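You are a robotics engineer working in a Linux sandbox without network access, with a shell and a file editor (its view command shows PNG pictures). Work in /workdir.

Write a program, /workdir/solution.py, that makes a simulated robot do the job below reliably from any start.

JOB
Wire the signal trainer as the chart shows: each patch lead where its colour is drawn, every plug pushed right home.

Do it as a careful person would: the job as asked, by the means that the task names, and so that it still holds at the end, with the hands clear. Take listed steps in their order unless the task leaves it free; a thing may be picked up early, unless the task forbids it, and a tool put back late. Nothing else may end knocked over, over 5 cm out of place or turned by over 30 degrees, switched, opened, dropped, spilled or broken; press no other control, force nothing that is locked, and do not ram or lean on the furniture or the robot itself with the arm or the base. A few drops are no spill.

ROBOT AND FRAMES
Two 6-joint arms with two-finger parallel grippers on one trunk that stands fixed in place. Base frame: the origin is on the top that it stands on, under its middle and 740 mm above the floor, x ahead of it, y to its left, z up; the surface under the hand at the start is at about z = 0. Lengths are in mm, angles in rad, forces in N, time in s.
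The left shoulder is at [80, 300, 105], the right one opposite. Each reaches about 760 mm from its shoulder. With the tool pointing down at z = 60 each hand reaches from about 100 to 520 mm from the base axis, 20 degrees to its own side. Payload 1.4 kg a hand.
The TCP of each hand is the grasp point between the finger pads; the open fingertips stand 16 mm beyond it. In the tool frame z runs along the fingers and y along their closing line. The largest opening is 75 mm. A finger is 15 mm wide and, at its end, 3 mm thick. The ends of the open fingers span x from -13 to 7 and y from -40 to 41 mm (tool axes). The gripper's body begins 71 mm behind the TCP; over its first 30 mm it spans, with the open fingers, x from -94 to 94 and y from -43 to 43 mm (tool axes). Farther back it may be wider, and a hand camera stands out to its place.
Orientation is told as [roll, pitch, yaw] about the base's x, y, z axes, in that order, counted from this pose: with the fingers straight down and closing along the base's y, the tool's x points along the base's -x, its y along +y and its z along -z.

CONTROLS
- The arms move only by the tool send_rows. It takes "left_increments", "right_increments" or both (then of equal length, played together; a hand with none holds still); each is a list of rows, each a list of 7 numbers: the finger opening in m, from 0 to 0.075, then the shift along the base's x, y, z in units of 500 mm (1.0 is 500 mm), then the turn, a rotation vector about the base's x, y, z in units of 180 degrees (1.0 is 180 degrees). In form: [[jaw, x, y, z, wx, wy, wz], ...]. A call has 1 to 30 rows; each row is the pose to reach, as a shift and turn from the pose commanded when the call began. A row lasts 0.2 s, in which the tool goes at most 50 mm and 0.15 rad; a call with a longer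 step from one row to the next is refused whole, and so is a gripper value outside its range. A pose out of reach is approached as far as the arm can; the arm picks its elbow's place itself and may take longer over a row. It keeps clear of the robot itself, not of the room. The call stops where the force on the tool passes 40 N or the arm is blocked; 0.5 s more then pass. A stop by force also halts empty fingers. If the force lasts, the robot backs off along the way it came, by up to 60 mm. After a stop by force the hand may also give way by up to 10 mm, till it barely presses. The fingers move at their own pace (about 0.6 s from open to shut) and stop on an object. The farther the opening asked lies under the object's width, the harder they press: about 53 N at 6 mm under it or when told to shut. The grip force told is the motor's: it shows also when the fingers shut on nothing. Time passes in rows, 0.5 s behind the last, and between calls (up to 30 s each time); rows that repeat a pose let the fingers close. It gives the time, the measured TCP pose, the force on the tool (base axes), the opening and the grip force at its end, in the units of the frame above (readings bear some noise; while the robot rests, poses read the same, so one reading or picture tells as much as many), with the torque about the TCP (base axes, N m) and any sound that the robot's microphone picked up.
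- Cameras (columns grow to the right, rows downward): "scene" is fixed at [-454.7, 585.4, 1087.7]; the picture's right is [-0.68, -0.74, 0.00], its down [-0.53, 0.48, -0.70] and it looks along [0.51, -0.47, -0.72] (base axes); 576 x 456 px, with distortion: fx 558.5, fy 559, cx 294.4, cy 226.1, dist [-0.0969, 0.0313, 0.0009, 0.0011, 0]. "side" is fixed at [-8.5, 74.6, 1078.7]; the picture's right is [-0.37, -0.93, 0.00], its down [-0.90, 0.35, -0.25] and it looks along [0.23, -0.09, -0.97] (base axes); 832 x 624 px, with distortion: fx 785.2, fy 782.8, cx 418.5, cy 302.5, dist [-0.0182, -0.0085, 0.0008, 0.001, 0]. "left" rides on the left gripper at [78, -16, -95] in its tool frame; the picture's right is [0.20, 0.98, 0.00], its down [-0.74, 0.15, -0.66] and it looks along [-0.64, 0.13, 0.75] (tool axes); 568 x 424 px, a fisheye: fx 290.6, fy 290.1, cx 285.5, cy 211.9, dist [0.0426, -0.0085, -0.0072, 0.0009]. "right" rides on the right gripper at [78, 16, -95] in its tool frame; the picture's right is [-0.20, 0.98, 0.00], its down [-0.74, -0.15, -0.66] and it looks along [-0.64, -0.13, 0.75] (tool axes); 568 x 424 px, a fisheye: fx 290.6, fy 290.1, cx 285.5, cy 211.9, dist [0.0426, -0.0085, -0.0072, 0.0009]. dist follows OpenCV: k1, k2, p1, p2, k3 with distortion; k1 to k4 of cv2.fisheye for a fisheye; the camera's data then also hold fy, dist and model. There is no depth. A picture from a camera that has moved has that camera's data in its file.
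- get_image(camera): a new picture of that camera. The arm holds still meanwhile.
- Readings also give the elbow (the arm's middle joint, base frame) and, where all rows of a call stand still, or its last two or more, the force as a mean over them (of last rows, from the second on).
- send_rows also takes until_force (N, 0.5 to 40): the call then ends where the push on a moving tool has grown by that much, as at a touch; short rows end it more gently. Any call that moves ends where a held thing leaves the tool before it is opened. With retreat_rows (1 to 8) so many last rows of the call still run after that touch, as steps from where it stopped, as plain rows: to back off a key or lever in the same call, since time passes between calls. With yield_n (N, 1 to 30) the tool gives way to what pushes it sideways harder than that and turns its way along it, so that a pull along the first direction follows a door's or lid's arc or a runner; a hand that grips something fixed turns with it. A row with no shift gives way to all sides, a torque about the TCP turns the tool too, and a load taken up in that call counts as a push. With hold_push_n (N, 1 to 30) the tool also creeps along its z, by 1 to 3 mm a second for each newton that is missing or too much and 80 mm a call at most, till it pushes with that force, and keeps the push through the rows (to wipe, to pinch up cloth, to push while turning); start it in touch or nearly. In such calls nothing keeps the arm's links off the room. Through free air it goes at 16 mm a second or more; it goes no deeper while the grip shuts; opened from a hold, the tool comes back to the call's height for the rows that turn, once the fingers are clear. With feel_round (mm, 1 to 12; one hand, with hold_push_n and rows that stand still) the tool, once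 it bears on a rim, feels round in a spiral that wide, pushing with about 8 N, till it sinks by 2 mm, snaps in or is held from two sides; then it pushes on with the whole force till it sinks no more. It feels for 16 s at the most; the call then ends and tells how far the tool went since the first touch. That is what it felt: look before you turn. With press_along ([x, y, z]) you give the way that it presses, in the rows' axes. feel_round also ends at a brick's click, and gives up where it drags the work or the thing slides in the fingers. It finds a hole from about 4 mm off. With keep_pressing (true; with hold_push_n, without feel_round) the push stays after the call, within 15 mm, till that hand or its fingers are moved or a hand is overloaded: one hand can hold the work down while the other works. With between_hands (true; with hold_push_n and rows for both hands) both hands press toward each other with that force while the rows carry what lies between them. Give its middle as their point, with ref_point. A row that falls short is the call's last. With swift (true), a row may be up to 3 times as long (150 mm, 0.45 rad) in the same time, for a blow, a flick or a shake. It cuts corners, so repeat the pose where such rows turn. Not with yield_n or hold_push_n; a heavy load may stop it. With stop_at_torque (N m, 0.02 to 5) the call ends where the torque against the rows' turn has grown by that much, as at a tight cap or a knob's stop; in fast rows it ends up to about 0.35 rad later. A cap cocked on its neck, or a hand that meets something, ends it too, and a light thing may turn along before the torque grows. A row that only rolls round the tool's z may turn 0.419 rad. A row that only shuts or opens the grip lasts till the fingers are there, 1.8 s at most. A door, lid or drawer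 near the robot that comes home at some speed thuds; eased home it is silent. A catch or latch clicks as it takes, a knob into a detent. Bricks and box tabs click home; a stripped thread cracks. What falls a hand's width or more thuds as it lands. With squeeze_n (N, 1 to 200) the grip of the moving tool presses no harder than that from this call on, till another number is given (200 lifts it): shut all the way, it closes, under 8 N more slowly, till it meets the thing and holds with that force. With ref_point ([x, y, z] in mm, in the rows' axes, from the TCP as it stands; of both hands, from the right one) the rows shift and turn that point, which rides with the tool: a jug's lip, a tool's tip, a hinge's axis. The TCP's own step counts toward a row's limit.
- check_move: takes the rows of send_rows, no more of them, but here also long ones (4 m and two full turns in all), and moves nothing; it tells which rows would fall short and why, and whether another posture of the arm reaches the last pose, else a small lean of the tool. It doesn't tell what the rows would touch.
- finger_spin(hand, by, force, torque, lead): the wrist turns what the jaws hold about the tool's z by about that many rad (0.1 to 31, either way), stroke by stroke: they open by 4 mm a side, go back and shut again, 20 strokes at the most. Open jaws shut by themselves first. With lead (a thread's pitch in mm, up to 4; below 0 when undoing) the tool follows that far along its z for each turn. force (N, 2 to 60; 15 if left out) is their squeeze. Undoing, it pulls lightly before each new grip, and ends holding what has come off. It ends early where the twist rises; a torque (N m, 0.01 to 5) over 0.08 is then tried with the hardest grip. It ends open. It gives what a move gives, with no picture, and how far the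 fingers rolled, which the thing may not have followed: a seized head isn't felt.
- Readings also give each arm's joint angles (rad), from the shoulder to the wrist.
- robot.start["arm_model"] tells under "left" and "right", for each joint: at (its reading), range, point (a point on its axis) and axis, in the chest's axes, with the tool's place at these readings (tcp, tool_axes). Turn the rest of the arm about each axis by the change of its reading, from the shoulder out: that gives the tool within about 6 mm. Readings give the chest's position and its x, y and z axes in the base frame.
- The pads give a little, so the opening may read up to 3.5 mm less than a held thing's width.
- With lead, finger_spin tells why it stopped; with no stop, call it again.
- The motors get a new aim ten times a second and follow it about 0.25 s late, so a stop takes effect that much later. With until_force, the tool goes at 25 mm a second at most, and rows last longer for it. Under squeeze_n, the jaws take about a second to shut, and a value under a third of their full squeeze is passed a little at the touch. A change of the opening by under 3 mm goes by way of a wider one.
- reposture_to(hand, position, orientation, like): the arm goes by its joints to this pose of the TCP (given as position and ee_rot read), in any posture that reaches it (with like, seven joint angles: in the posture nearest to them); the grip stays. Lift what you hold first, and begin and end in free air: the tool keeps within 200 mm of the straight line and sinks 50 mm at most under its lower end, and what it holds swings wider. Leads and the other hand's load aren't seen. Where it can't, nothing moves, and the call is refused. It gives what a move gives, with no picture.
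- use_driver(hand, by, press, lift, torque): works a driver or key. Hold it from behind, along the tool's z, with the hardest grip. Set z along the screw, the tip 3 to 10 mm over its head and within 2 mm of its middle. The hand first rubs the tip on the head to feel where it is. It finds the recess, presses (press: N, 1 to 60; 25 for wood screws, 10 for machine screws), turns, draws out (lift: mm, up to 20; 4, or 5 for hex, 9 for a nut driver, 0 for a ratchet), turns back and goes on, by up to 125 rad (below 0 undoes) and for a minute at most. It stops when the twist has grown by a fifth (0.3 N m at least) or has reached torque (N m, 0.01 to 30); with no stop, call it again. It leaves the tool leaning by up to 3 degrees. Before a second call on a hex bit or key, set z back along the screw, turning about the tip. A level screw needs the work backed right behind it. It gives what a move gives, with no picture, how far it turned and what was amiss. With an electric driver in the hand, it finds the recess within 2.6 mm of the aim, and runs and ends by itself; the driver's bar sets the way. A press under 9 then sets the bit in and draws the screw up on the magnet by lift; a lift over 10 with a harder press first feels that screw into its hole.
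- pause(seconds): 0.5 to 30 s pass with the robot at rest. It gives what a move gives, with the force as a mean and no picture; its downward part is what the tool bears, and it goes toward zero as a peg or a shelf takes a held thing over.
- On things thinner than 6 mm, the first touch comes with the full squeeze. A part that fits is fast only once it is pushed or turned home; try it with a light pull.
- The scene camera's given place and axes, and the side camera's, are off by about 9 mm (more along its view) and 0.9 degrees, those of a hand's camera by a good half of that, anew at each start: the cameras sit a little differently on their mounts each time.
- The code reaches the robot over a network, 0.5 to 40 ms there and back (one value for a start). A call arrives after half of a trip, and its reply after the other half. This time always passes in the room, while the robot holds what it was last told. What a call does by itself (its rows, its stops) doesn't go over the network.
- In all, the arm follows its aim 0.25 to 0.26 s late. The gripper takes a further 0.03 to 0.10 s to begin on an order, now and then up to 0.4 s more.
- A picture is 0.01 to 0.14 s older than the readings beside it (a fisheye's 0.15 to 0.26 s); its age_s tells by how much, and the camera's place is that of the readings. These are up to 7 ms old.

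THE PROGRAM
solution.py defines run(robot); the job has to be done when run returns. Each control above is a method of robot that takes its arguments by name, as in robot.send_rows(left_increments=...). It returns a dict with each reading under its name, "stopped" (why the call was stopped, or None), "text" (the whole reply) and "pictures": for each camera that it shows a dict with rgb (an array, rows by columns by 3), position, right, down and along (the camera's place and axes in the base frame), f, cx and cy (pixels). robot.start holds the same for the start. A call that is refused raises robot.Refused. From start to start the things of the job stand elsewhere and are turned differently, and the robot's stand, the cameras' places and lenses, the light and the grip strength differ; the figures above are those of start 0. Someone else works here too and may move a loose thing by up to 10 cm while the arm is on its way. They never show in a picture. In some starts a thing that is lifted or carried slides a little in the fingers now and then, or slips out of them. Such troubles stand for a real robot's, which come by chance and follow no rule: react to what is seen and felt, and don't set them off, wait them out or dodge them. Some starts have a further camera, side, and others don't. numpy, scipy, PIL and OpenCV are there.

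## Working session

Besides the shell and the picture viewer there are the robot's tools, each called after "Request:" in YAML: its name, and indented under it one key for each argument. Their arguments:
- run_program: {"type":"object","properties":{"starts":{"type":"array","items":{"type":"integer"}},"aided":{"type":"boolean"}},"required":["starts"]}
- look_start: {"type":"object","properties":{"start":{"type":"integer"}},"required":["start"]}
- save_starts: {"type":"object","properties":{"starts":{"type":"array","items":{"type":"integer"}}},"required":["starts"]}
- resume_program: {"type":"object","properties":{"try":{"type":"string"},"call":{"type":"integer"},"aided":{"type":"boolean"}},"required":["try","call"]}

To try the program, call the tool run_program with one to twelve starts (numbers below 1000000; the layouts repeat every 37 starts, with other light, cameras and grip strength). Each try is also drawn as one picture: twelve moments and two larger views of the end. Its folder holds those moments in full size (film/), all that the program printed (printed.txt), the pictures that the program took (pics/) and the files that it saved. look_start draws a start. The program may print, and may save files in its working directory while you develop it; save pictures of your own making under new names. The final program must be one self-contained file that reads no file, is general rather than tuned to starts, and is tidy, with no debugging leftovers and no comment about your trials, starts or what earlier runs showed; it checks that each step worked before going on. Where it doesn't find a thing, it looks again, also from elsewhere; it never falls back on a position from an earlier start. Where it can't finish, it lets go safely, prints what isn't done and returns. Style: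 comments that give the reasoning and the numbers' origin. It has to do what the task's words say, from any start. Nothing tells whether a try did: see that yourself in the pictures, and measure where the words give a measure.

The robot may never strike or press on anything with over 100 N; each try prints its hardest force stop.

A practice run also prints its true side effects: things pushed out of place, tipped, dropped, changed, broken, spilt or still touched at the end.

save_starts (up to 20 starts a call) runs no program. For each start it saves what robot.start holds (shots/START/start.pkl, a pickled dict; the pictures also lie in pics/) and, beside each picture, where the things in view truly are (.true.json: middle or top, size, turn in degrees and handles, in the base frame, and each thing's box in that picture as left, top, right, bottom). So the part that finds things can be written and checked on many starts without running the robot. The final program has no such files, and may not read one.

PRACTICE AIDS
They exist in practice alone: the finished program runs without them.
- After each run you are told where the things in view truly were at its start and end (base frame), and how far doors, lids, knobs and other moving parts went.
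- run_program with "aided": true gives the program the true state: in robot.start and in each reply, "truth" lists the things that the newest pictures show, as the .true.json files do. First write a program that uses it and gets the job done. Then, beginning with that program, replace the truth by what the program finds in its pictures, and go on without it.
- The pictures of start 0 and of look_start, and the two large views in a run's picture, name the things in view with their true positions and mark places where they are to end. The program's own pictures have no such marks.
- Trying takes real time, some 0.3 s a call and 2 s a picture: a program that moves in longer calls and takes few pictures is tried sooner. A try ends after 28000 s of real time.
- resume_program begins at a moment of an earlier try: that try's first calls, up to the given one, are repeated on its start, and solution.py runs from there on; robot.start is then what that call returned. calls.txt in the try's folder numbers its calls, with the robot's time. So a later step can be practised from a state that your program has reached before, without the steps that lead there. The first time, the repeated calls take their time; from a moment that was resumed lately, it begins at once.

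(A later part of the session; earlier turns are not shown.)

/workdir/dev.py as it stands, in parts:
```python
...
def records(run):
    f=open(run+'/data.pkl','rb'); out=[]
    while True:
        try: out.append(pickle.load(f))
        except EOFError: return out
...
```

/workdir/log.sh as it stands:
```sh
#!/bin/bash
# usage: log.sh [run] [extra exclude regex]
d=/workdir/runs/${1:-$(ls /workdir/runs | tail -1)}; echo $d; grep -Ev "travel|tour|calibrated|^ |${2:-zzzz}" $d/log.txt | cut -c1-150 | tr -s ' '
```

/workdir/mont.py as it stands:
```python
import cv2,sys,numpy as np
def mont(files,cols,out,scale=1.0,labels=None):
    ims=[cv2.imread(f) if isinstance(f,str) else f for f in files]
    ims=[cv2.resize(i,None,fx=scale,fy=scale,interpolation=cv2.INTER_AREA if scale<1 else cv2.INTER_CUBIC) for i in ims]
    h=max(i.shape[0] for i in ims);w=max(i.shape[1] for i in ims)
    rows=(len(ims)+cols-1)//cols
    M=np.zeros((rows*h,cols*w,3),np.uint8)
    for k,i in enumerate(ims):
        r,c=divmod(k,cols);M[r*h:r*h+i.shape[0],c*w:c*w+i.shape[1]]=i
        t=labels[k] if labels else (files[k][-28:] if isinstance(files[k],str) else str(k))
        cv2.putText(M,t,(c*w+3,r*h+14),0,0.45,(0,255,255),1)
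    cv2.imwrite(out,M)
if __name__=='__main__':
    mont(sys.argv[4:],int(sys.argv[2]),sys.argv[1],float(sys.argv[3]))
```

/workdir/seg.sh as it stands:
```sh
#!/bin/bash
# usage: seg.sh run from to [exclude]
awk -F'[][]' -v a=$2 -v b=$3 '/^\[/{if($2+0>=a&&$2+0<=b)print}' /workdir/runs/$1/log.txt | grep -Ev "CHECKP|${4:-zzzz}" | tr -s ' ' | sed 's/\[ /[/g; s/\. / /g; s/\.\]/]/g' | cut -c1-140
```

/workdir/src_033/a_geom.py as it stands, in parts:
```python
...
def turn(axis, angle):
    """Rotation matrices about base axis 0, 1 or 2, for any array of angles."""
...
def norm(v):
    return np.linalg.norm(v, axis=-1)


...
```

```bash
cd /workdir; for s in 1 2 3 4 5; do echo "=== $s"; ./log.sh 034_start$s | grep -E "PLAN|SHIFT|SETBACK|heard|STOP" | sed 's/\[ /[/g; s/\. / /g; s/== //; s/cost //' | cut -c1-105; done; nproc; free -g
```

```text
=== 1
[45] PLAN red 0 left 0.0 1.25 slant -50.2 at [-167 243.3 5.9] open 28.0 roll 0.0
[83] heard snap
[89] PLAN red 10 left 2.57 5.22 slant 75.07 at [-202.5 231.5 5.6] open 28.0 roll 0.0
[135] heard snap
[141] PLAN yellow 8 left 0.0 0.8 slant -50.11 at [-79.7 205.2 6.5] open 28.0 roll 0.0
[142] SETBACK the left arm was held up on its way
[147] PLAN yellow 8 left 0.44 1.8 slant -50.15 at [-77 202.1 6.4] open 28.0 roll 0.0
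[179] heard snap
[186] PLAN yellow 3 left 0.51 2.33 slant 60.06 at [-128.6 181.8 6.2] open 28.0 roll 0.0
[188] SETBACK the fingers came down on something
[201] PLAN yellow 3 left 1.68 3.47 slant -50.07 at [-128.2 180.2 6.8] open 28.0 roll -9.95
[209] STOP stopped in row 4 (left hand): the held thing left the tool; the commanded pose i
[209] SETBACK the plug was not gripped squarely
[225] PLAN yellow 3 left 4.42 7.92 slant 69.95 at [-120.7 193.3 6.7] open 28.0 roll 9.95
[284] heard snap
[290] PLAN blue 9 left 0.0 1.54 slant -49.98 at [-30.9 225.9 6.1] open 28.0 roll 0.0
[335] heard snap
[344] PLAN blue 6 right 1.22 6.59 slant -55.28 at [-4 204.7 6.4] open 28.0 roll 0.0
[509] SETBACK the pin did not find socket COM 1
[520] PLAN blue 6 right 1.45 4.26 slant 60.19 at [-35.4 192 6.1] open 28.0 roll -9.95
[522] SETBACK the right arm was held up on its way
[533] PLAN blue 6 right 0.87 7.21 slant -55.26 at [-34.6 191.7 6.1] open 28.0 roll 9.95
[535] SETBACK the fingers came down on something
[545] PLAN blue 6 right 1.26 4.08 slant 60.38 at [-29.4 187.6 6.1] open 28.0 roll -9.95
[548] SETBACK the fingers came down on something
[566] PLAN blue 6 right 1.97 9.57 slant -54.91 at [-36.3 189.7 8.7] open 28.0 roll 9.95
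[618] heard snap
[626] PLAN green 11 right 0.0 0.86 slant -54.92 at [-169 -148.7 6 ] open 28.0 roll 0.0
[662] heard snap
[669] PLAN green 2 right 2.56 4.87 slant 65.0 at [-199.5 -123.1 6.3] open 28.0 roll 9.95
[687] SETBACK the pin did not find socket IN 2
[697] PLAN green 2 right 0.31 4.25 slant 24.61 at [-192.6 -119.8 19.8] open 28.0 roll 0.0
[721] STOP stopped in row 2 (right hand): the held thing left the tool; the commanded pose 
[722] SETBACK the plug slipped from the fingers
[735] PLAN green 2 right 0.85 3.98 slant 59.74 at [-143.6 -165.4 14.2] open 28.0 roll 0.0
[779] heard snap
[785] PLAN white 12 right 0.0 0.93 slant -54.9 at [-82.1 -198.5 7.4] open 28.0 roll 0.0
[811] heard snap
[819] PLAN white 5 right 6.24 7.92 slant 69.81 at [-147.4 -138.2 7 ] open 28.0 roll -19.6
[821] SETBACK the fingers came down on something
[828] SHIFT white right 2.37 at [-145.1 -148 6.7] by [-51.7 -30.4 0 ] tool [2.7 2.1 -9.4]
[837] PLAN white 5 right 9.52 22.77 slant 100.01 at [-145.4 -151.9 7 ] open 20.0 roll -19.6
[850] STOP stopped in row 5 (right hand): the held thing left the tool; the commanded pose 
[850] SETBACK the plug was not gripped squarely
[857] SHIFT white right 3.72 at [-133.5 -154.1 6.3] by [-60 -0.5 0 ] tool [4 1.4 -9.1]
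[867] SHIFT white right 2.81 at [-134.2 -154.4 6.7] by [-52.2 29.6 0 ] tool [0.9 3.3 -9.4]
[876] SHIFT white right 3.07 at [-141.7 -140.1 7.2] by [-51.7 -30.4 0 ] tool [3.2 1.1 -9.4]
[885] SHIFT white right 3.97 at [-142.2 -143.3 6.9] by [-51.7 -30.4 0 ] tool [3.5 2.3 -9.1]
[892] SETBACK the white plug lies where the hands cannot take it
[897] SHIFT white right 4.66 at [-143 -147.7 7.3] by [-52.2 29.6 0 ] tool [1.3 4 -9.1]
[906] SHIFT white right 3.34 at [-142.2 -143.5 7.1] by [-60 -0.5 0 ] tool [2.7 2.1 -9.4]
[915] SHIFT white right 4.57 at [-143.6 -143 6.9] by [-51.7 -30.4 0 ] tool [3.1 -3.9 -8.7]
[924] PLAN white 5 right 7.07 10.27 slant 80.04 at [-153 -155.8 7.1] open 28.0 roll -19.6
[937] STOP stopped in row 5 (right hand): the held thing left the tool; the commanded pose 
[937] SETBACK the plug was not gripped squarely
[945] SHIFT white right 2.84 at [-147.7 -156.4 6.9] by [-51.7 -30.4 0 ] tool [0 0 -10.]
[956] PLAN white 5 right 3.73 8.14 slant 89.94 at [-184.4 -183.4 6.8] open 28.0 roll -9.95
[992] STOP stopped in row 9 (right hand): the held thing left the tool; the commanded pose 
[999] SETBACK the plug slipped from the fingers
[1004] PLAN black 7 right 0.02 1.58 slant -54.93 at [33.3 -235.2 6 ] open 28.0 roll 0.0
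[1007] SETBACK the fingers came down on something
[1013] PLAN black 7 right 0.03 2.49 slant -54.99 at [33.5 -235.4 5.6] open 28.0 roll 0.0
[1016] SETBACK the fingers came down on something
[1022] PLAN black 7 right 1.0 3.32 slant -55.0 at [33.4 -235.7 5.5] open 28.0 roll 0.0
[1025] SETBACK the fingers came down on something
[1031] PLAN black 7 right 0.85 3.23 slant 65.06 at [33.5 -235.8 5.9] open 28.0 roll 0.0
[1127] SETBACK the pin did not find socket COM 2
[1133] PLAN black 7 right 2.4 5.33 slant 80.0 at [48.8 -248.1 5.8] open 28.0 roll 0.0
[1167] heard snap
[1177] PLAN black 13 right 1.26 4.94 slant -60.11 at [79.1 -249.7 4.9] open 28.0 roll 0.0
[1201] heard snap
=== 2
[50] PLAN red 10 left 0.83 1.8 slant -55.06 at [-179.1 112.7 5.6] open 28.0 roll 9.95
[85] heard snap
[98] PLAN red 0 right 1.97 4.66 slant -70.05 at [-216.9 106.9 5.6] open 28.0 roll 0.0
[101] SETBACK the fingers came down on something
[111] PLAN red 0 right 2.24 6.46 slant -70.0 at [-219.3 108.4 5.6] open 28.0 roll 0.0
[153] heard snap
[160] PLAN yellow 8 left 0.0 1.05 slant -54.91 at [-32.7 202 6.4] open 28.0 roll 0.0
[197] heard snap
[203] PLAN yellow 3 left 0.17 1.75 slant -54.9 at [8 189.8 6 ] open 28.0 roll 0.0
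[269] SETBACK the plug slipped from the fingers
[287] SETBACK no loose yellow plug was found
[306] SETBACK no loose yellow plug was found
[325] SETBACK no loose yellow plug was found
[344] SETBACK no loose yellow plug was found
[350] PLAN blue 9 left 0.0 1.98 slant -49.93 at [43.5 227.3 7.1] open 28.0 roll 0.0
[353] SETBACK the fingers came down on something
[358] PLAN blue 9 left 0.04 2.12 slant -50.05 at [43.7 228.1 6.8] open 28.0 roll 0.0
[401] heard snap
[409] PLAN blue 6 left 0.02 4.53 slant -54.7 at [63.5 195.5 9.3] open 28.0 roll 0.0
[427] SETBACK the pin did not find socket COM 1
[437] PLAN blue 6 left 0.13 4.61 slant -55.07 at [22 190.6 7.6] open 28.0 roll 0.0
[450] SETBACK the plug was not gripped squarely
[467] PLAN blue 6 right 1.92 10.02 slant 62.09 at [23.1 190.4 7.7] open 28.0 roll -9.95
[469] SETBACK the fingers came down on something
[512] SETBACK the blue plug does not stay where it was seen
[549] SETBACK the blue plug does not stay where it was seen
[554] PLAN green 11 right 0.0 1.22 slant -49.97 at [-226.5 -181.4 6.1] open 28.0 roll 0.0
[591] heard snap
[601] PLAN green 2 right 1.27 3.51 slant 72.51 at [-245.7 -98.8 11.8] open 28.0 roll 0.0
[632] heard snap
[638] PLAN white 12 right 0.0 1.15 slant -55.06 at [-83.2 -241.3 6.8] open 28.0 roll 0.0
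[675] heard snap
[681] PLAN white 5 right 2.86 6.3 slant 89.93 at [-154.3 -208.7 6.6] open 28.0 roll 0.0
[708] heard snap
[715] PLAN black 7 right 0.25 1.95 slant -54.85 at [17.3 -263.1 5.1] open 28.0 roll 0.0
[750] heard snap
[758] PLAN black 13 right 2.54 4.83 slant 89.98 at [-75.7 -247.8 5.7] open 28.0 roll 0.0
[782] heard snap
=== 3
[26] PLAN red 10 right 0.36 1.33 slant 60.02 at [-192.9 175.4 5.5] open 28.0 roll 0.0
[52] heard snap
[60] SHIFT red right 1.97 at [-163.8 162.9 5.8] by [1.7 60 0 ] tool [0 0 -10.]
[69] PLAN red 0 right 3.76 5.38 slant 80.0 at [-166.2 180.2 5.8] open 28.0 roll -9.95
[96] heard snap
[102] PLAN yellow 8 right 1.05 2.12 slant 64.49 at [-63.4 243.7 6.7] open 28.0 roll 0.0
[127] heard snap
[133] PLAN yellow 3 right 1.67 2.67 slant 65.03 at [-121.9 231.9 6.5] open 28.0 roll 0.0
[159] heard snap
[166] PLAN blue 9 right 1.25 2.71 slant 69.95 at [-22.2 241.3 6.3] open 28.0 roll 0.0
[191] heard snap
[197] PLAN blue 6 right 0.36 9.6 slant -59.9 at [19.6 213.5 7.1] open 28.0 roll 0.0
[224] heard snap
[231] PLAN green 11 right 0.87 2.47 slant 65.08 at [-250 -147.3 6.2] open 28.0 roll 0.0
[261] heard snap
[271] PLAN green 2 right 0.63 2.64 slant -59.54 at [-162.4 -162.4 11.1] open 28.0 roll 0.0
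[305] heard snap
[311] PLAN white 12 right 1.56 2.68 slant 74.96 at [-80.6 -207.7 7 ] open 28.0 roll 0.0
[344] heard snap
[350] PLAN white 5 right 2.56 4.77 slant 79.86 at [-117 -191.8 6.8] open 28.0 roll 9.95
[378] heard snap
[386] PLAN black 7 right 2.71 3.97 slant 79.61 at [23.1 -227.4 6.3] open 28.0 roll 9.95
[388] SETBACK the fingers came down on something
[393] PLAN black 7 right 3.4 5.98 slant 80.3 at [62.5 -225.9 6.1] open 28.0 roll 9.95
[422] heard snap
[450] SETBACK the black plug does not stay where it was seen
[455] SHIFT black right 3.03 at [26.9 -167.4 5.5] by [-31.4 -51.1 0 ] tool [0 0 -10.]
[464] SHIFT black right 2.93 at [21.2 -173.2 5.8] by [-1.7 -60 0 ] tool [0 0 -10.]
[476] PLAN black 13 right 1.67 6.21 slant -65.02 at [19.3 -212.7 5.6] open 28.0 roll 0.0
[512] heard snap
=== 4
[37] PLAN red 10 right 1.24 1.98 slant 59.93 at [-170.6 153 5.9] open 28.0 roll 0.0
[83] heard snap
[89] PLAN red 0 right 2.1 5.35 slant -79.91 at [-184.1 143 6.3] open 28.0 roll 0.0
[124] heard snap
[130] PLAN yellow 8 right 1.43 2.79 slant 69.96 at [-36.5 258.2 6.8] open 28.0 roll 0.0
[159] heard snap
[167] PLAN yellow 3 right 0.0 3.97 slant -50.51 at [19.6 227.6 9.8] open 28.0 roll 0.0
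[180] SETBACK the plug was not gripped squarely
[188] PLAN yellow 3 right 0.25 5.27 slant -54.9 at [19.1 231.3 13.3] open 28.0 roll 0.0
[218] heard snap
[224] PLAN blue 9 right 2.01 4.31 slant 79.98 at [57.9 259.2 6.4] open 28.0 roll 0.0
[294] heard snap
[300] PLAN blue 6 right 1.12 7.83 slant -70.39 at [61 214.1 6.2] open 28.0 roll 0.0
[357] heard snap
[363] PLAN green 11 right 0.37 1.96 slant 60.03 at [-199.4 -152.4 6.5] open 28.0 roll 0.0
[410] heard snap
[420] PLAN green 2 right 1.19 3.22 slant -59.07 at [-139 -165.5 18.5] open 28.0 roll 0.0
[433] SETBACK the plug was not gripped squarely
[443] PLAN green 2 right 1.92 4.09 slant -57.46 at [-135.7 -167.3 18.2] open 28.0 roll 0.0
[485] heard snap
[492] PLAN white 12 right 1.44 2.31 slant 69.97 at [-12.5 -219 7 ] open 28.0 roll 0.0
[547] heard snap
[553] PLAN white 5 right 1.08 4.1 slant -69.81 at [-79.1 -208.6 7 ] open 28.0 roll 0.0
[661] SETBACK the pin did not find socket OUT 3
[672] PLAN white 5 right 0.66 3.62 slant -48.89 at [-61.4 -190.9 20.6] open 28.0 roll 0.0
[685] SETBACK the plug was not gripped squarely
[697] PLAN white 5 right 0.98 4.2 slant -53.64 at [-58.9 -189.7 18 ] open 28.0 roll 0.0
[710] SETBACK the plug was not gripped squarely
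[722] PLAN white 5 right 1.94 5.33 slant -59.57 at [-51 -194.1 13.1] open 28.0 roll 9.95
[735] SETBACK the plug was not gripped squarely
[747] PLAN white 5 right 1.18 4.07 slant -48.16 at [-52.5 -192.8 15.4] open 28.0 roll 9.95
[760] SETBACK the plug was not gripped squarely
[766] PLAN black 7 right 1.79 3.21 slant 79.55 at [69 -239.4 6.3] open 28.0 roll 0.0
[793] heard snap
[799] SHIFT black right 1.53 at [144.9 -209 5.4] by [-30.8 -51.5 0 ] tool [0 0 -10.]
[810] PLAN black 13 right 3.12 6.46 slant -49.98 at [142.6 -213.2 5.7] open 28.0 roll 9.95
[819] SETBACK the right arm was held up on its way
[821] STOP stopped in row 11 (right hand): the force on the tool passed its limit at 47 N (
[847] SETBACK the black plug does not stay where it was seen
[885] SETBACK the black plug does not stay where it was seen
[911] SETBACK no loose black plug was found
[920] SETBACK the right arm was held up on its way
=== 5
[46] PLAN red 0 left 0.0 1.05 slant -50.07 at [-72.3 231.2 5.4] open 28.0 roll 0.0
[48] SETBACK the fingers came down on something
[53] PLAN red 0 left 0.07 1.53 slant -50.01 at [-71.6 231.1 4.8] open 28.0 roll 0.0
[89] heard snap
[95] PLAN red 10 left 1.59 4.25 slant 60.01 at [-113.4 209.5 4.6] open 28.0 roll -9.95
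[126] heard snap
[132] PLAN yellow 8 left 0.0 1.0 slant -49.95 at [-20.3 212.9 6.4] open 28.0 roll 0.0
[133] SETBACK the left arm was held up on its way
[138] PLAN yellow 8 left 0.8 2.82 slant -55.1 at [-20.9 210.5 6.3] open 28.0 roll 9.95
[162] heard snap
[171] PLAN yellow 3 left 5.45 9.15 slant 79.85 at [-59.4 168.1 6 ] open 28.0 roll -19.6
[178] SETBACK the plug was not gripped squarely
[209] SETBACK the yellow plug does not stay where it was seen
[232] SHIFT yellow left 5.32 at [-87.9 170.8 6.1] by [39.6 45 0 ] tool [-1.7 -2 -9.7]
[243] PLAN yellow 3 left 4.72 8.04 slant 79.99 at [-83.5 174.2 5.6] open 28.0 roll -9.95
[250] SETBACK the plug was not gripped squarely
[257] PLAN yellow 3 left 4.19 8.31 slant 89.88 at [-110.5 177.2 6 ] open 28.0 roll -9.95
[332] heard snap
[338] PLAN blue 9 left 0.0 2.28 slant -54.96 at [56.9 210.4 6.1] open 28.0 roll 0.0
[367] heard snap
[383] SHIFT blue left 3.0 at [91.5 186.4 5.7] by [-45 39.6 0 ] tool [0 0 -10.]
[418] SETBACK the right arm was held up on its way
[434] PLAN blue 6 right 5.71 11.4 slant -60.2 at [92.1 199.6 5.1] open 28.0 roll 19.6
[436] SETBACK the fingers came down on something
[453] PLAN blue 6 right 6.27 10.5 slant -60.14 at [92.5 199.4 5.4] open 28.0 roll 19.6
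[488] heard snap
[494] PLAN green 11 right 0.88 2.5 slant -65.14 at [-180 -218.2 6.1] open 28.0 roll 0.0
[530] heard snap
[539] PLAN green 2 right 2.54 5.31 slant 89.98 at [-211.3 -194.7 6.6] open 28.0 roll 0.0
[630] SETBACK the pin did not find socket IN 2
[640] SHIFT green right 4.14 at [-141.4 -115.8 6.5] by [-56.8 -19.2 0 ] tool [3.6 -2.1 -9.1]
[650] SHIFT green right 3.22 at [-149.3 -122 6.8] by [-56.8 -19.2 0 ] tool [1.8 -1.9 -9.7]
[661] SHIFT green right 2.77 at [-151.2 -123.7 7.6] by [-39.6 -45 0 ] tool [1.8 -1.9 -9.7]
[672] SHIFT green right 2.44 at [-153.8 -126 7.2] by [-11.8 -58.8 0 ] tool [0.7 2.5 -9.7]
[679] SETBACK the green plug lies where the hands cannot take it
[684] PLAN green 2 right 4.2 8.87 slant 59.88 at [-163.1 -141.3 6.9] open 20.0 roll 9.95
[697] SETBACK the plug was not gripped squarely
[705] PLAN green 2 right 4.42 7.8 slant 65.04 at [-159 -143.1 6.3] open 28.0 roll 19.6
[873] SETBACK the pin did not find socket IN 2
[884] PLAN green 2 right 5.41 8.11 slant 59.71 at [-153.2 -138.5 6.7] open 28.0 roll 19.6
[1011] SETBACK the pin did not find socket IN 2
[1018] PLAN white 12 right 0.39 1.26 slant 60.06 at [-68.2 -207.3 6.4] open 28.0 roll 0.0
[1064] heard snap
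[1072] PLAN white 5 right 4.87 7.03 slant 89.87 at [-111.6 -186.4 14.6] open 28.0 roll 9.95
[1115] heard snap
[1121] PLAN black 7 right 0.23 2.0 slant -55.02 at [-16.3 -263.1 4.5] open 28.0 roll 0.0
[1170] heard snap
[1178] PLAN black 13 right 0.74 4.61 slant -65.14 at [24 -250.6 5.5] open 28.0 roll 0.0
[1180] SETBACK the fingers came down on something
[1187] PLAN black 13 right 1.63 5.88 slant -55.11 at [24.5 -250.4 5.1] open 28.0 roll -9.95
[1223] heard snap
2
               total        used        free      shared  buff/cache   available
Mem:               3           0           3           0           0           3
Swap:              0           0           0
```

```bash
cd /workdir; for s in 1 2 3 4 5 8 9 11 13; do grep -B2 -E "came down" runs/034_start$s/log.txt | grep -E "\] down" | tr -s ' ' | sed "s/^/$s /"; done | head -70; echo; for s in 1 5 4; do grep -B3 -E "held up" runs/034_start$s/log.txt | tr -s ' '| cut -c1-130; done; grep CHECKP runs/034_start1/log.txt | tail -1;  grep CHECKP runs/034_start3/log.txt | tail -1
```

```text
1 [188] down [ 15.1 -12.4 39. ] [-3. 1.9 22.4]
1 [535] down [ -1.1 -24.6 39.3] [-3.3 -4.4 24.9]
1 [548] down [11.7 -8.1 32.3] [0.8 0.8 8.6]
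1 [821] down [ 0.9 0.2 12.9] [-1.3 0.2 9.3]
1 [1007] down [ 4.4 4.1 19.1] [0.1 1.9 1.3]
1 [1016] down [ 1.8 2.6 10.9] [ 3.1 -1.8 1.4]
1 [1025] down [ 0.7 1.4 11. ] [ 1.3 -0.9 2.9]
2 [101] down [ 0.6 1.1 11.7] [ 0.5 -0.1 2.6]
2 [353] down [ 1.4 0.1 11.5] [ 0.2 -0.7 3.7]
2 [469] down [ 0.5 1.8 10.5] [-0.8 -0.9 3.7]
3 [388] down [ 0.2 -2.1 13.5] [ 4.8 -5.5 1.2]
5 [48] down [-0.4 -1.2 11.5] [0.2 1.6 2.7]
5 [436] down [ 5.5 3. 21.1] [ 0.2 -0.6 2.3]
5 [1180] down [-0.2 -1.3 13.3] [-1. -1.2 3.7]
8 [285] down [ 1.2 -0.9 10.8] [1.7 0.1 3. ]
8 [543] down [ 3.2 -0.9 9.6] [ 4.5 -1.6 2.9]
8 [544] down [ 4.5 -1.8 7.1] [ 1.8 -1.7 6.8]
8 [589] down [-0.3 1. 12.9] [ 7.6 -0.8 3.3]
9 [220] down [ 1. -0.4 11.5] [2.1 0.3 2. ]
9 [438] down [-6. 2.5 37.1] [-8.5 -2.1 29.7]
9 [449] down [-3. 7.8 34.8] [-5.8 -0.8 23.8]
9 [460] down [-2.9 8.9 37.1] [-3. -1.3 27.8]
11 [131] down [ 1.3 -0.5 13.4] [ 0.3 -0.5 4.9]
11 [389] down [ 1.5 -1.8 12.7] [0.7 0.5 2.8]
13 [71] down [-1.4 2.1 5.5] [ 1.9 -1.7 3.2]
13 [81] down [-0.1 -2.2 6.8] [-0.7 1.7 3.6]
13 [91] down [-1.3 -0.1 4.6] [ 0.3 -0.9 3.3]
13 [101] down [-2.4 -0.6 6.1] [ 0.1 -1.7 2.6]
13 [171] down [-0. 0.5 10.9] [0.9 0.3 2.9]
13 [583] down [-6.7 1.7 36.9] [-1.2 -7.5 22.1]

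[141] plans left P 0.4/3.5 left M 0.0/2.3 left P 0.4/1.9 left M 0.0/0.8
[141] == PLAN yellow 8 left cost 0.0 0.8 slant -50.11 at [-79.7 205.2 6.5] open 28.0 roll 0.0
[141] travel left way 1 spare 0 to [333.9 167.9 44.8]
[142] SETBACK the left arm was held up on its way
--
[520] == PLAN blue 6 right cost 1.45 4.26 slant 60.19 at [-35.4 192. 6.1] open 28.0 roll -9.95
[520] travel right way 2 spare 0 to [365.4 145.1 47.1]
[521] right hand out of reach, approached as far as the arm can row 11 (row 11: joint 4 at its end (1 is at the shoulder); short b
[522] SETBACK the right arm was held up on its way
[132] plans left P 0.4/2.4 left M 0.0/1.0
[132] == PLAN yellow 8 left cost 0.0 1.0 slant -49.95 at [-20.3 212.9 6.4] open 28.0 roll 0.0
[132] travel left way 1 spare 0 to [353.3 175.5 44.8]
[133] SETBACK the left arm was held up on its way
--
[417] plugs blue
[417] travel right way 1 spare 0 to [ 296.8 -331.8 225.3]
[418] right hand out of reach, approached as far as the arm can row 3 (row 3: the arm can't take that pose from this posture; shor
[418] SETBACK the right arm was held up on its way
[816] gripped [ 5.3 -2.1 1.9] 11.2 6.8
[818] taken [-2.8 -0. 18.5] -50
[818] travel right way 2 spare 0 to [ 136.1 -430. 70.7]
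[819] SETBACK the right arm was held up on its way
--
[918] plugs black q0.50 [ -13 -157 9] 26 d8 r21 q0.47 [-141 -67 8] 5 d-3 r21 q0.42 [ 0 -153 8] -8 d5 r27 q0.39 [-277 -62 6] -79 d1
[918] plans right P 12.4/24.4 right M 13.9/24.4
[918] travel right way 1 spare 0 to [ 260.1 -482.8 95.7]
[920] SETBACK the right arm was held up on its way
[1171] CHECKPOINT black t 2355.4 wall 3491.86 moves,pics [3070.1  188. ] cpu 165.33
[453] CHECKPOINT black t 907.3 wall 1148.0 moves,pics [913.9  86.6] cpu 79.19
```

```bash
cd /workdir; ./seg.sh 034_start5 46 58; echo; ./seg.sh 034_start2 350 362; echo; ./seg.sh 034_start1 141 150; echo; ./seg.sh 034_start1 186 189; ./seg.sh 034_start1 1004 1017; cat pv.py; ls runs/034_start1 runs/034_start1/film; sed -n '141,144p;186,189p' runs/034_start1/calls.txt | cut -c1-300
```

```text
[46] plugs red q0.86! [-72 231 5] -84 q0.85! [-112 228 6] -85
[46] plans left P 0.5/2.9 left M 0.0/1.1
[46] == PLAN red 0 left cost 0.0 1.05 slant -50.07 at [-72.3 231.2 5.4] open 28.0 roll 0.0
[46] travel left way 1 spare 0 to [293.3 183.6 44.8]
[47] travel strain [0 9 0 0 0 0]
[48] down [-0.4 -1.2 11.5] [0.2 1.6 2.7]
[48] SETBACK the fingers came down on something
[51] plans left P 1.8/5.2 left M 0.5/2.0
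[51] travel left way 1 spare 0 to [268.1 140.9 56.7]
[52] travel strain [0 2 3 2 0 4]
[53] plugs red q0.85! [-112 228 6] -84 q0.83! [-72 231 5] -84
[53] plans left P 2.0/7.1 left M 0.5/3.5 left P 1.8/4.8 left M 0.1/1.5
[53] == PLAN red 0 left cost 0.07 1.53 slant -50.01 at [-71.6 231.1 4.8] open 28.0 roll 0.0
[53] travel left way 1 spare 0 to [293.8 184.2 44.8]
[54] travel strain [0 0 3 0 0 6]
[55] down [-0.1 1.1 7.4] [-0.2 -1.2 3.1]
[56] down [-0.9 -0.3 0.5] [-2.8 5.9 17 ]

[350] plugs blue q0.89! [83 225 6] -93 q0.86! [43 227 7] -93 q0.42 [82 239 8] 105 d-4 r-10
[350] plans left P 0.4/4.1 left M 0.0/3.5 left P 0.4/2.4 left M 0.0/2.0
[350] == PLAN blue 9 left cost 0.0 1.98 slant -49.93 at [43.5 227.3 7.1] open 28.0 roll 0.0
[350] travel left way 1 spare 0 to [407.9 200.5 44.8]
[352] travel strain [0 4 5 5 0 2]
[353] down [1.4 0.1 11.5] [0.2 -0.7 3.7]
[353] SETBACK the fingers came down on something
[356] plans left P 0.8/4.1 left M 0.3/2.8
[356] travel left way 1 spare 0 to [441.2 174.1 97.6]
[357] travel strain [0 13 0 0 4 0]
[358] plugs blue q0.83! [44 228 7] -94 q0.81! [84 226 6] -93
[358] plans left P 0.8/3.8 left M 0.0/2.1 left M 0.5/5.2
[358] == PLAN blue 9 left cost 0.04 2.12 slant -50.05 at [43.7 228.1 6.8] open 28.0 roll 0.0
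[358] travel left way 1 spare 0 to [408.2 201.6 44.8]
[359] travel strain [0 19 1 1 0 18]
[360] down [0.9 1.5 10.2] [1.2 1.5 2.9]
[361] down [0.4 0.6 -0.7] [1.5 3.4 9 ]

[141] plugs yellow q0.86! [-120 205 7] -89 q0.80! [-80 205 7] -89
[141] plans left P 0.4/3.5 left M 0.0/2.3 left P 0.4/1.9 left M 0.0/0.8
[141] == PLAN yellow 8 left cost 0.0 0.8 slant -50.11 at [-79.7 205.2 6.5] open 28.0 roll 0.0
[141] travel left way 1 spare 0 to [333.9 167.9 44.8]
[142] SETBACK the left arm was held up on its way
[145] plans left P 1.6/3.6 left M 0.5/2.2
[145] travel left way 1 spare 0 to [296.8 145.7 74.3]
[146] travel strain [6 10 36 0 9 3]
[147] plugs yellow q0.85! [-77 202 6] -89 q0.80! [-117 202 7] -89
[147] plans left P 1.5/4.0 left M 0.4/1.8
[147] == PLAN yellow 8 left cost 0.44 1.8 slant -50.15 at [-77 202.1 6.4] open 28.0 roll 0.0
[147] travel left way 1 spare 0 to [336.5 164.9 44.8]
[148] travel strain [0 2 0 0 34 44]
[149] down [1.9 -1.7 9.6] [1.7 -0.2 3 ]
[150] down [2.1 -0.4 -0.7] [0.3 1.8 9.6]

[186] plugs yellow q0.76! [-129 182 6] 18 q0.58 [-238 156 9] -175 d-15 r-0 q0.45 [-268 155 9] -156 d13 r-1
[186] plans left P 0.5/2.3 left M 0.1/14.5
[186] == PLAN yellow 3 left cost 0.51 2.33 slant 60.06 at [-128.6 181.8 6.2] open 28.0 roll 0.0
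[186] travel left way 1 spare 0 to [273.4 128.9 44.4]
[187] travel strain [3 0 20 28 40 0]
[188] down [15.1 -12.4 39 ] [-3 1.9 22.4]
[188] SETBACK the fingers came down on something
[1004] plugs black q0.88! [33 -235 6] 95 q0.81! [73 -232 6] 94 q0.42 [276 -192 8] 84 d2 r31
[1004] plans right P 0.7/2.1 right M 0.0/1.6 right M 0.0/3.1
[1004] == PLAN black 7 right cost 0.02 1.58 slant -54.93 at [33.3 -235.2 6 ] open 28.0 roll 0.0
[1004] travel right way 1 spare 0 to [444.3 -297.2 45.1]
[1006] travel strain [0 0 0 23 0 9]
[1007] down [4.4 4.1 19.1] [0.1 1.9 1.3]
[1007] SETBACK the fingers came down on something
[1010] plans right P 0.8/2.7 right M 0.8/2.8
[1010] travel right way 1 spare 0 to [486.3 -312.1 68 ]
[1012] travel strain [0 16 25 6 16 0]
[1013] plugs black q0.86! [74 -232 6] 95 q0.83! [34 -235 6] 95
[1013] plans right P 0.5/4.2 right M 0.7/4.5 right P 1.4/3.3 right M 0.0/2.5
[1013] == PLAN black 7 right cost 0.03 2.49 slant -54.99 at [33.5 -235.4 5.6] open 28.0 roll 0.0
[1013] travel right way 1 spare 0 to [444.5 -297.6 45.1]
[1015] travel strain [3 9 6 0 0 16]
[1016] down [1.8 2.6 10.9] [3.1 -1.8 1.4]
[1016] SETBACK the fingers came down on something
from dev import *
import sys
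# usage: pv.py run cols scale start:call ...   crops of views about the best plug sighting
run,cols,sc=sys.argv[1],int(sys.argv[2]),float(sys.argv[3]); ims=[];L=[];C={}
for a in sys.argv[4:]:
    s,n=a.split(':'); n=int(n)
    if s not in C: C[s]={r[0]:r[2] for r in records(f'runs/{run}_start{s}') if r[1]=='view'}
    n=max(k for k in C[s] if k<=n)
    ims.append(cv2.imdecode(C[s][n].rgb,1)[0:290,110:460,::-1].copy()); L.append(f'{s}:{n}')
mont(ims,cols,'v/a.png',sc,labels=L)
runs/034_start1:
calls.txt
ck_1002.pkl
ck_1010.pkl
ck_1019.pkl
ck_1028.pkl
ck_1131.pkl
ck_1171.pkl
ck_139.pkl
ck_145.pkl
ck_183.pkl
ck_191.pkl
ck_212.pkl
ck_288.pkl
ck_339.pkl
ck_43.pkl
ck_514.pkl
ck_525.pkl
ck_538.pkl
ck_551.pkl
ck_622.pkl
ck_666.pkl
ck_691.pkl
ck_725.pkl
ck_783.pkl
ck_815.pkl
ck_824.pkl
ck_853.pkl
ck_87.pkl
ck_895.pkl
ck_940.pkl
close_045_0.png
close_045_1.png
close_089_0.png
close_1004_0.png
close_1004_1.png
close_1004_2.png
close_1013_0.png
close_1013_1.png
close_1022_0.png
close_1022_1.png
close_1031_0.png
close_1031_1.png
close_1133_0.png
close_1133_1.png
close_1173_0.png
close_1173_1.png
close_1175_0.png
close_1177_0.png
close_141_0.png
close_141_1.png
close_147_0.png
close_147_1.png
close_186_0.png
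close_186_1.png
close_186_2.png
close_199_0.png
close_201_0.png
close_201_1.png
close_215_0.png
close_215_1.png
close_221_0.png
close_221_1.png
close_221_2.png
close_221_3.png
close_225_0.png
close_225_1.png
close_290_0.png
close_290_1.png
close_341_0.png
close_341_1.png
close_344_0.png
close_517_0.png
close_520_0.png
close_530_0.png
close_533_0.png
close_533_1.png
close_542_0.png
close_545_0.png
close_545_1.png
close_555_0.png
close_561_0.png
close_564_0.png
close_566_0.png
close_624_0.png
close_624_1.png
close_624_2.png
close_626_0.png
close_626_1.png
close_669_0.png
close_669_1.png
close_693_0.png
close_695_0.png
close_695_1.png
close_697_0.png
close_731_0.png
close_731_1.png
close_733_0.png
close_733_1.png
close_733_2.png
close_735_0.png
close_735_1.png
close_785_0.png
close_785_1.png
close_817_0.png
close_819_0.png
close_826_0.png
close_828_0.png
close_837_0.png
close_855_0.png
close_857_0.png
close_867_0.png
close_876_0.png
close_885_0.png
close_897_0.png
close_906_0.png
close_915_0.png
close_924_0.png
close_942_0.png
close_945_0.png
close_956_0.png
data.pkl
film
film.png
held_061.png
held_064.png
held_074.png
held_1047.png
held_1050.png
held_1058.png
held_1069.png
held_1076.png
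held_1084.png
held_1094.png
held_1101.png
held_1111.png
held_1118.png
held_112.png
held_1150.png
held_1153.png
held_116.png
held_1161.png
held_1194.png
held_1197.png
held_127.png
held_164.png
held_167.png
held_242.png
held_246.png
held_252.png
held_259.png
held_270.png
held_307.png
held_310.png
held_321.png
held_362.png
held_365.png
held_382.png
held_397.png
held_413.png
held_426.png
held_439.png
held_456.png
held_477.png
held_493.png
held_583.png
held_586.png
held_594.png
held_603.png
held_610.png
held_642.png
held_645.png
held_656.png
held_686.png
held_714.png
held_759.png
held_763.png
held_773.png
held_801.png
held_804.png
held_974.png
held_978.png
held_986.png
home_085.png
home_1169.png
home_137.png
home_181.png
home_286.png
home_337.png
home_620.png
home_664.png
home_813.png
log.txt
pics
printed.txt
solution.py

runs/034_start1/film:
00_0s.png
01_68s.png
02_147s.png
03_231s.png
04_360s.png
05_565s.png
06_873s.png
07_1078s.png
08_1329s.png
09_1637s.png
10_2023s.png
11_2425s.png
141 324.1 s get_image
142 329.2 s send_rows
143 329.9 s send_rows
144 330.9 s send_rows
186 407.1 s get_image
187 412.3 s send_rows
188 414.6 s send_rows
189 415.4 s send_rows
```

```bash
cd /workdir; cat tr.py; cat > t19.py <<'E'
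from dev import *
import sys
# when do seated plugs change height?
for s in sys.argv[2:]:
    R=[r for r in records(f'runs/{sys.argv[1]}_start{s}') if r[1]=='view']
    H={}
    for r in R:
        v=r[2]; t0,yaw=r[3],r[4]
        for t in v.truth or []:
            if 'banana' not in t['name']: continue
            c=(np.array(t['centre'])-t0)@turn(2,yaw)
            d=norm(SOCKETS[:,:2]-c[:2])
            if d.min()<12 and 57<c[2]<70 and t['tilt']>160 or d.min()<12 and 57<c[2]<70 and t['tilt']<20:
                k=(t['name'].split()[0],int(d.argmin())); h=H.setdefault(k,[])
                if not h or abs(h[-1][1]-c[2])>.4: h.append((r[0],c[2]))
    print(s,'; '.join('%s%d '%k+' '.join('%d:%g'%x for x in h) for k,h in H.items()))
E
python3 t19.py 034 1 2 3 4 5 8 9 11 13
```

```text
from dev import *
import sys
last=None
for r in records('runs/'+sys.argv[1]):
    if r[1]=='view' and r[2].truth:
        T=[(t['centre'],t['tilt']) for t in r[2].truth if t['name']==sys.argv[2]+' banana plug']
        if T and T!=last: print(r[0],*['%s t%d'%(np.array(c).astype(int),t) for c,t in T],end=' | '); last=T
1 red0 85:60; red10 137:60; yellow8 173:62 181:61 186:62 195:63; yellow3 278:61 382:62 1047:63; blue9 329:61 337:60 341:62; blue6 620:60; green11 664:60; green2 781:63; white12 813:60
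2 red10 87:60; red0 155:60; yellow8 199:60; blue9 403:60; green11 593:60; green2 634:60; white12 677:60; white5 710:60
3 red10 54:60; red0 98:60; yellow8 129:60; yellow3 161:60; blue9 193:60; blue6 226:60; green11 263:60 267:61 367:62; green2 307:60; white12 338:64 346:60; white5 380:60
4 red1 825:60; yellow8 825:60; blue9 825:60
5 red0 91:60; red10 128:60; yellow8 164:60; yellow3 326:66 334:60; blue9 369:62 829:63; blue6 490:60; green11 524:65 532:60; green2 733:62; white12 1058:63 1066:60; white5 1109:66 1117:60
8 
9 red0 63:60; red10 106:60; yellow8 138:60; yellow3 178:60; blue9 214:60 218:61 312:62 391:63; blue6 261:60; green11 304:64 312:60; green2 350:63 368:62; white12 402:60; white5 522:65 530:60
11 red0 56:60; red10 88:60; yellow8 125:60; yellow3 168:62 184:60 188:61 363:62 630:63; blue9 224:61; blue6 293:64 301:60; green11 333:60; green2 383:60; white12 427:60; white5 616:60
13 red10 62:60; yellow8 163:60; yellow3 215:60; blue9 255:60; blue6 294:60; green11 324:60; green2 485:60; white5 527:60; white12 643:60
```

```bash
cd /workdir; ./seg.sh 034_start9 205 218 travel; echo;  ./seg.sh 034_start3 250 266 travel; echo; ./seg.sh 034_start1 322 340 travel; echo; ./seg.sh 034_start11 160 186 travel;  echo normal; ./seg.sh 034_start3 185 195 travel; ./seg.sh 034_start3 120 131 travel
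```

```text
[210] peck 0.57 [-1.4 0.9 -2.6] [-4.8 -0.5 4.7]
[211] press 8 [0.6 2.4 -11.4] [3.8 0 9.2] snap
[212] heard snap
[212] press 22.0 [-0.6 1.7 -18.5] [2.6 -0.3 20.4] snap
[214] HOME grip [-1.1 1.5 23.8] 18 side -1 tip err [-1.6 -0.2 -0.2]
[216] plans right P 6.7/12.1
[218] plugs blue q0.83! [59 215 6] 25
[218] plans right M 0.1/11.2
[218] == PLAN blue 6 right cost 0.12 11.24 slant -55.29 at [59.2 215.2 6.5] open 28.0 roll 0.0

[250] held [-0.4 0 19.3] 18 -> [-5 -0.5 17.5] 23 sc 33 far 36@24 w 11.8 truth [-2.5 -4.3 18.3] 24
[252] hover [0.8 -2.6 2.2] side 179.83 wound, spare [-120.6 275 ]
[253] held [-5 -0.5 17.5] 23 -> [-6 -0.1 17 ] 25 sc 32 far 36@6 w 10.9 truth [0.6 1.3 15.8] 23
[253] sight 11 tip-hole [0.4 -1.8 22.5] mouth-kin [0.2 -0.3 0.4]
[260] peck 0.62 [1.1 -0.1 -10.4] [-2.2 2.5 5 ]
[261] heard snap
[261] press 22.0 [-3.3 1 -20.2] [1.5 -0.8 19.8] snap
[263] HOME grip [-3.4 0.1 16.9] 22 side -1 tip err [-1.2 0.5 -0.5]
[265] plans right P 0.9/3.8

[326] peck 0.56 [-1.6 -0.4 -6.6] [-3.4 3.6 2.5]
[327] press 22.0 [-4.1 1.3 -18 ] [1.2 -2 20.9] 
[329] snap
[332] sway 2.66
[335] heard snap
[335] press 30.0 [-6.4 3.3 -24.9] [0.9 -0.7 26.7] snap
[337] HOME grip [7.5 -0.5 15.6] 20 side -1 tip err [0.7 0.2 -1.7]
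[339] plans

[165] peck 1.0 [-1 2.9 -8.1] [-2.9 -0.7 4.1]
[166] press 22.0 [-0.2 2.1 -17 ] [0.4 -0.1 19.8] 
[168] snap
[171] sway 2.56
[174] press 30.0 [-2.5 2.1 -19.8] [0.9 0.8 26.7] 
[176] snap
[179] sway 2.82
[182] STOP stopped in row 14 (right hand): the force on the tool passed its limit at 40 N (
[182] heard snap
[182] press 34.0 [-1 2.5 -19.2] [-1.5 1.3 3 ] snap
[184] HOME grip [7.1 1.1 14.3] 17 side -1 tip err [-1.6 -0.3 2.4]
[186] plans right P 10.6/13.1 right P 6.8/10.4
normal
[185] hover [0.7 -0.7 1.1] side -108.5 wound, spare [6.2 275 ]
[186] held [-2.1 -0.1 19.1] 20 -> [-2.3 -0.4 19.4] 20 sc 39 far 40@20 w 10.9 truth [-3.1 -0.3 21.2] 20
[186] sight 9 tip-hole [0.2 -0.5 20.7] mouth-kin [1.1 0.3 0.2]
[190] peck 0.43 [-0.8 0.4 -10.2] [-4.4 -1.6 6.9]
[191] heard snap
[191] press 22.0 [-1.7 -0.9 -16.5] [-0.4 -0.3 21.8] snap
[193] HOME grip [-1.7 1 21.2] 19 side -4 tip err [-0 0.6 -1.9]
[195] plans right P 1.4/2.6 right M 2.5/6.9
[121] hover [0.7 2.1 1 ] side -169.59 wound, spare [74.3 275 ]
[122] held [-3.3 -0.5 18.3] 22 -> [-3.5 -0.3 18.9] 21 sc 48 far 48@20 w 10.9 truth [-2.7 0.5 18.7] 21
[122] sight 8 tip-hole [1 2 20.6] mouth-kin [0.6 0.1 -0 ]
[126] peck 0.54 [0.6 0.5 -10.5] [-5.5 0 5.9]
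[127] heard snap
[127] press 22.0 [-1.5 -0.2 -18.4] [1 -0.2 18.6] snap
[129] HOME grip [-1.1 -0.3 18.7] 17 side 0 tip err [-0.4 0.2 -0.5]
[131] plans right P 0.9/2.1
```

```bash
cd /workdir; python3 pv.py 034 4 1.3 9:214 3:263 1:337 11:184 1:181 5:369 3:193 3:129
```

```text
(no output)
```

View /workdir/v/a.png

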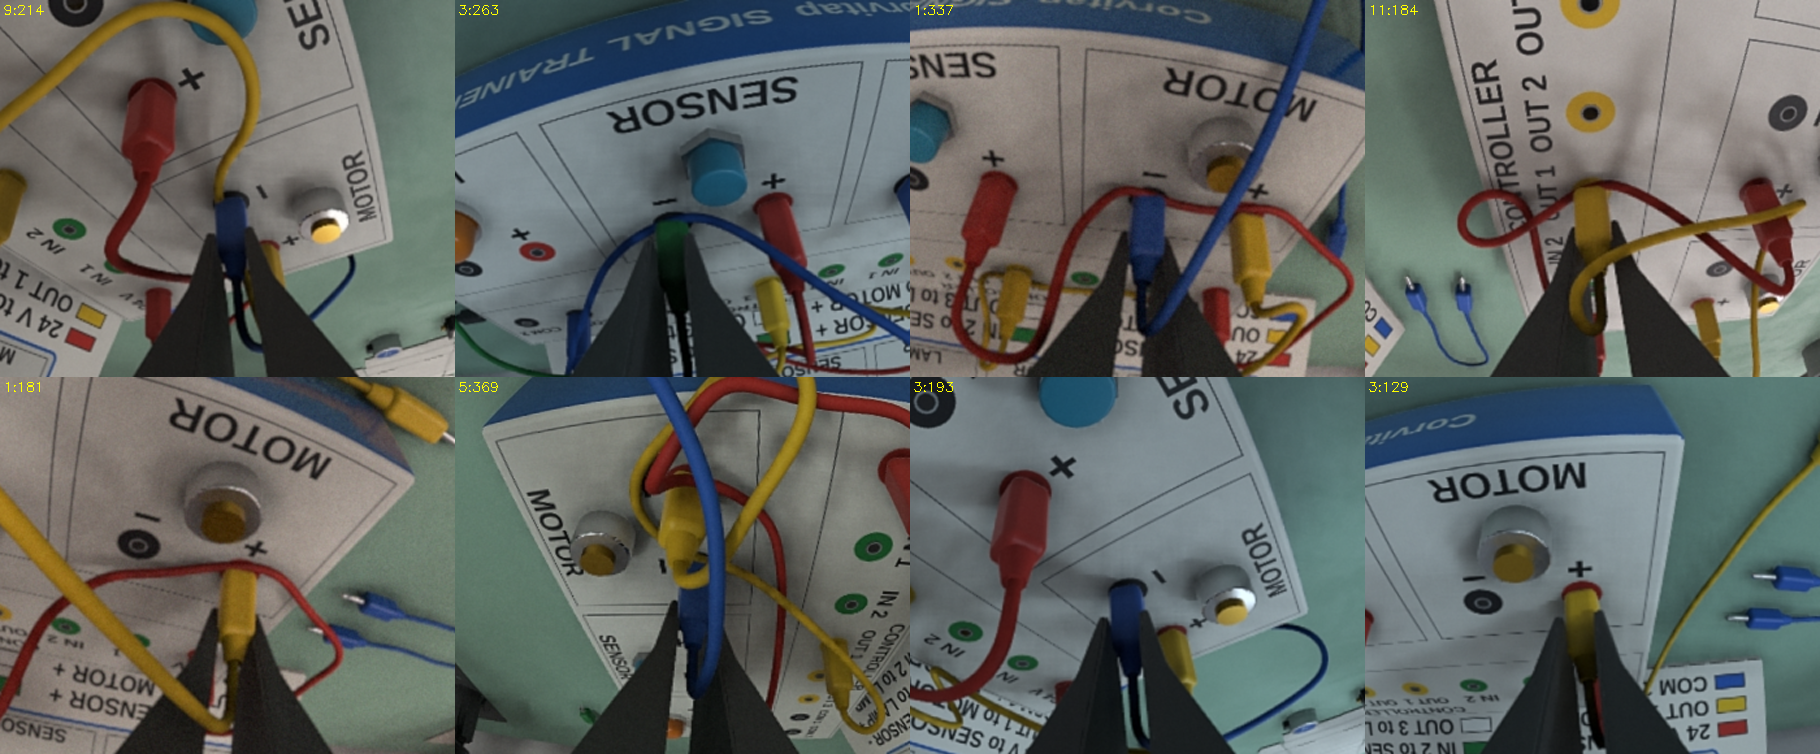

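```bash
cd /workdir; for s in 1 2 3 4 5 8 9 11 13; do echo -n "$s: "; grep -E "\] sight" runs/034_start$s/log.txt | awk '{printf "%s%s ", $1,$3}'; echo; done; python3 pv.py 034 4 1.3 9:206 3:253 1:321 11:161 1:167 5:363 9:342 1:773
```

```text
1: [64]0 [74]0 [116]10 [127]10 [167]8 [246]3 [252]3 [259]3 [270]3 [310]9 [321]9 [365]6 [382]6 [397]6 [413]6 [426]6 [439]6 [456]6 [477]6 [493]6 [586]6 [594]6 [603]6 [610]6 [645]11 [656]11 [763]2 [773]2 [804]12 [978]5 [986]5 [1050]7 [1058]7 [1076]7 [1084]7 [1094]7 [1101]7 [1111]7 [1153]7 [1161]7 [1197]13 
2: [69]10 [77]10 [133]0 [144]0 [182]8 [191]8 [224]3 [234]3 [240]3 [378]9 [387]9 [396]9 [574]11 [582]11 [623]2 [657]12 [668]12 [701]5 [735]7 [743]7 [777]13 
3: [45]10 [91]0 [122]8 [153]3 [186]9 [217]6 [253]11 [292]2 [300]2 [331]12 [371]5 [413]7 [495]13 [504]13 
4: [56]10 [67]10 [110]0 [120]0 [152]8 [210]3 [243]9 [250]9 [257]9 [267]9 [277]9 [323]6 [334]6 [344]6 [389]11 [397]11 [513]12 [523]12 [529]12 [539]12 [579]5 [590]5 [600]5 [609]5 [617]5 [627]5 [634]5 [642]5 [652]5 [785]7 
5: [72]0 [80]0 [118]10 [158]8 [278]3 [285]3 [294]3 [305]3 [315]3 [358]9 [472]6 [479]6 [513]11 [559]2 [566]2 [576]2 [586]2 [594]2 [600]2 [607]2 [614]2 [623]2 [725]2 [765]2 [776]2 [819]2 [829]2 [839]2 [849]2 [859]2 [866]2 [904]2 [947]2 [953]2 [959]2 [967]2 [973]2 [983]2 [993]2 [1003]2 [1038]12 [1048]12 [1093]5 [1101]5 [1141]7 
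8: [44]10 [51]10 [89]10 [129]0 [136]0 [179]8 [212]3 [245]9 [312]6 [345]11 [380]2 [419]12 [458]5 [506]5 [514]5 [617]7 [627]7 [637]7 
9: [44]0 [55]0 [88]10 [99]10 [130]8 [169]3 [203]9 [247]6 [255]6 [286]11 [296]11 [340]2 [391]12 [514]5 [556]7 [565]7 [575]7 
11: [46]0 [80]10 [117]8 [158]3 [208]9 [215]9 [260]6 [268]6 [277]6 [283]6 [326]11 [366]2 [376]2 [417]12 [493]5 [642]7 [652]7 [699]13 
13: [45]10 [56]10 [153]8 [197]3 [204]3 [240]9 [248]9 [287]6 [317]11 [350]2 [358]2 [366]2 [476]2 [518]5 [636]12 
```

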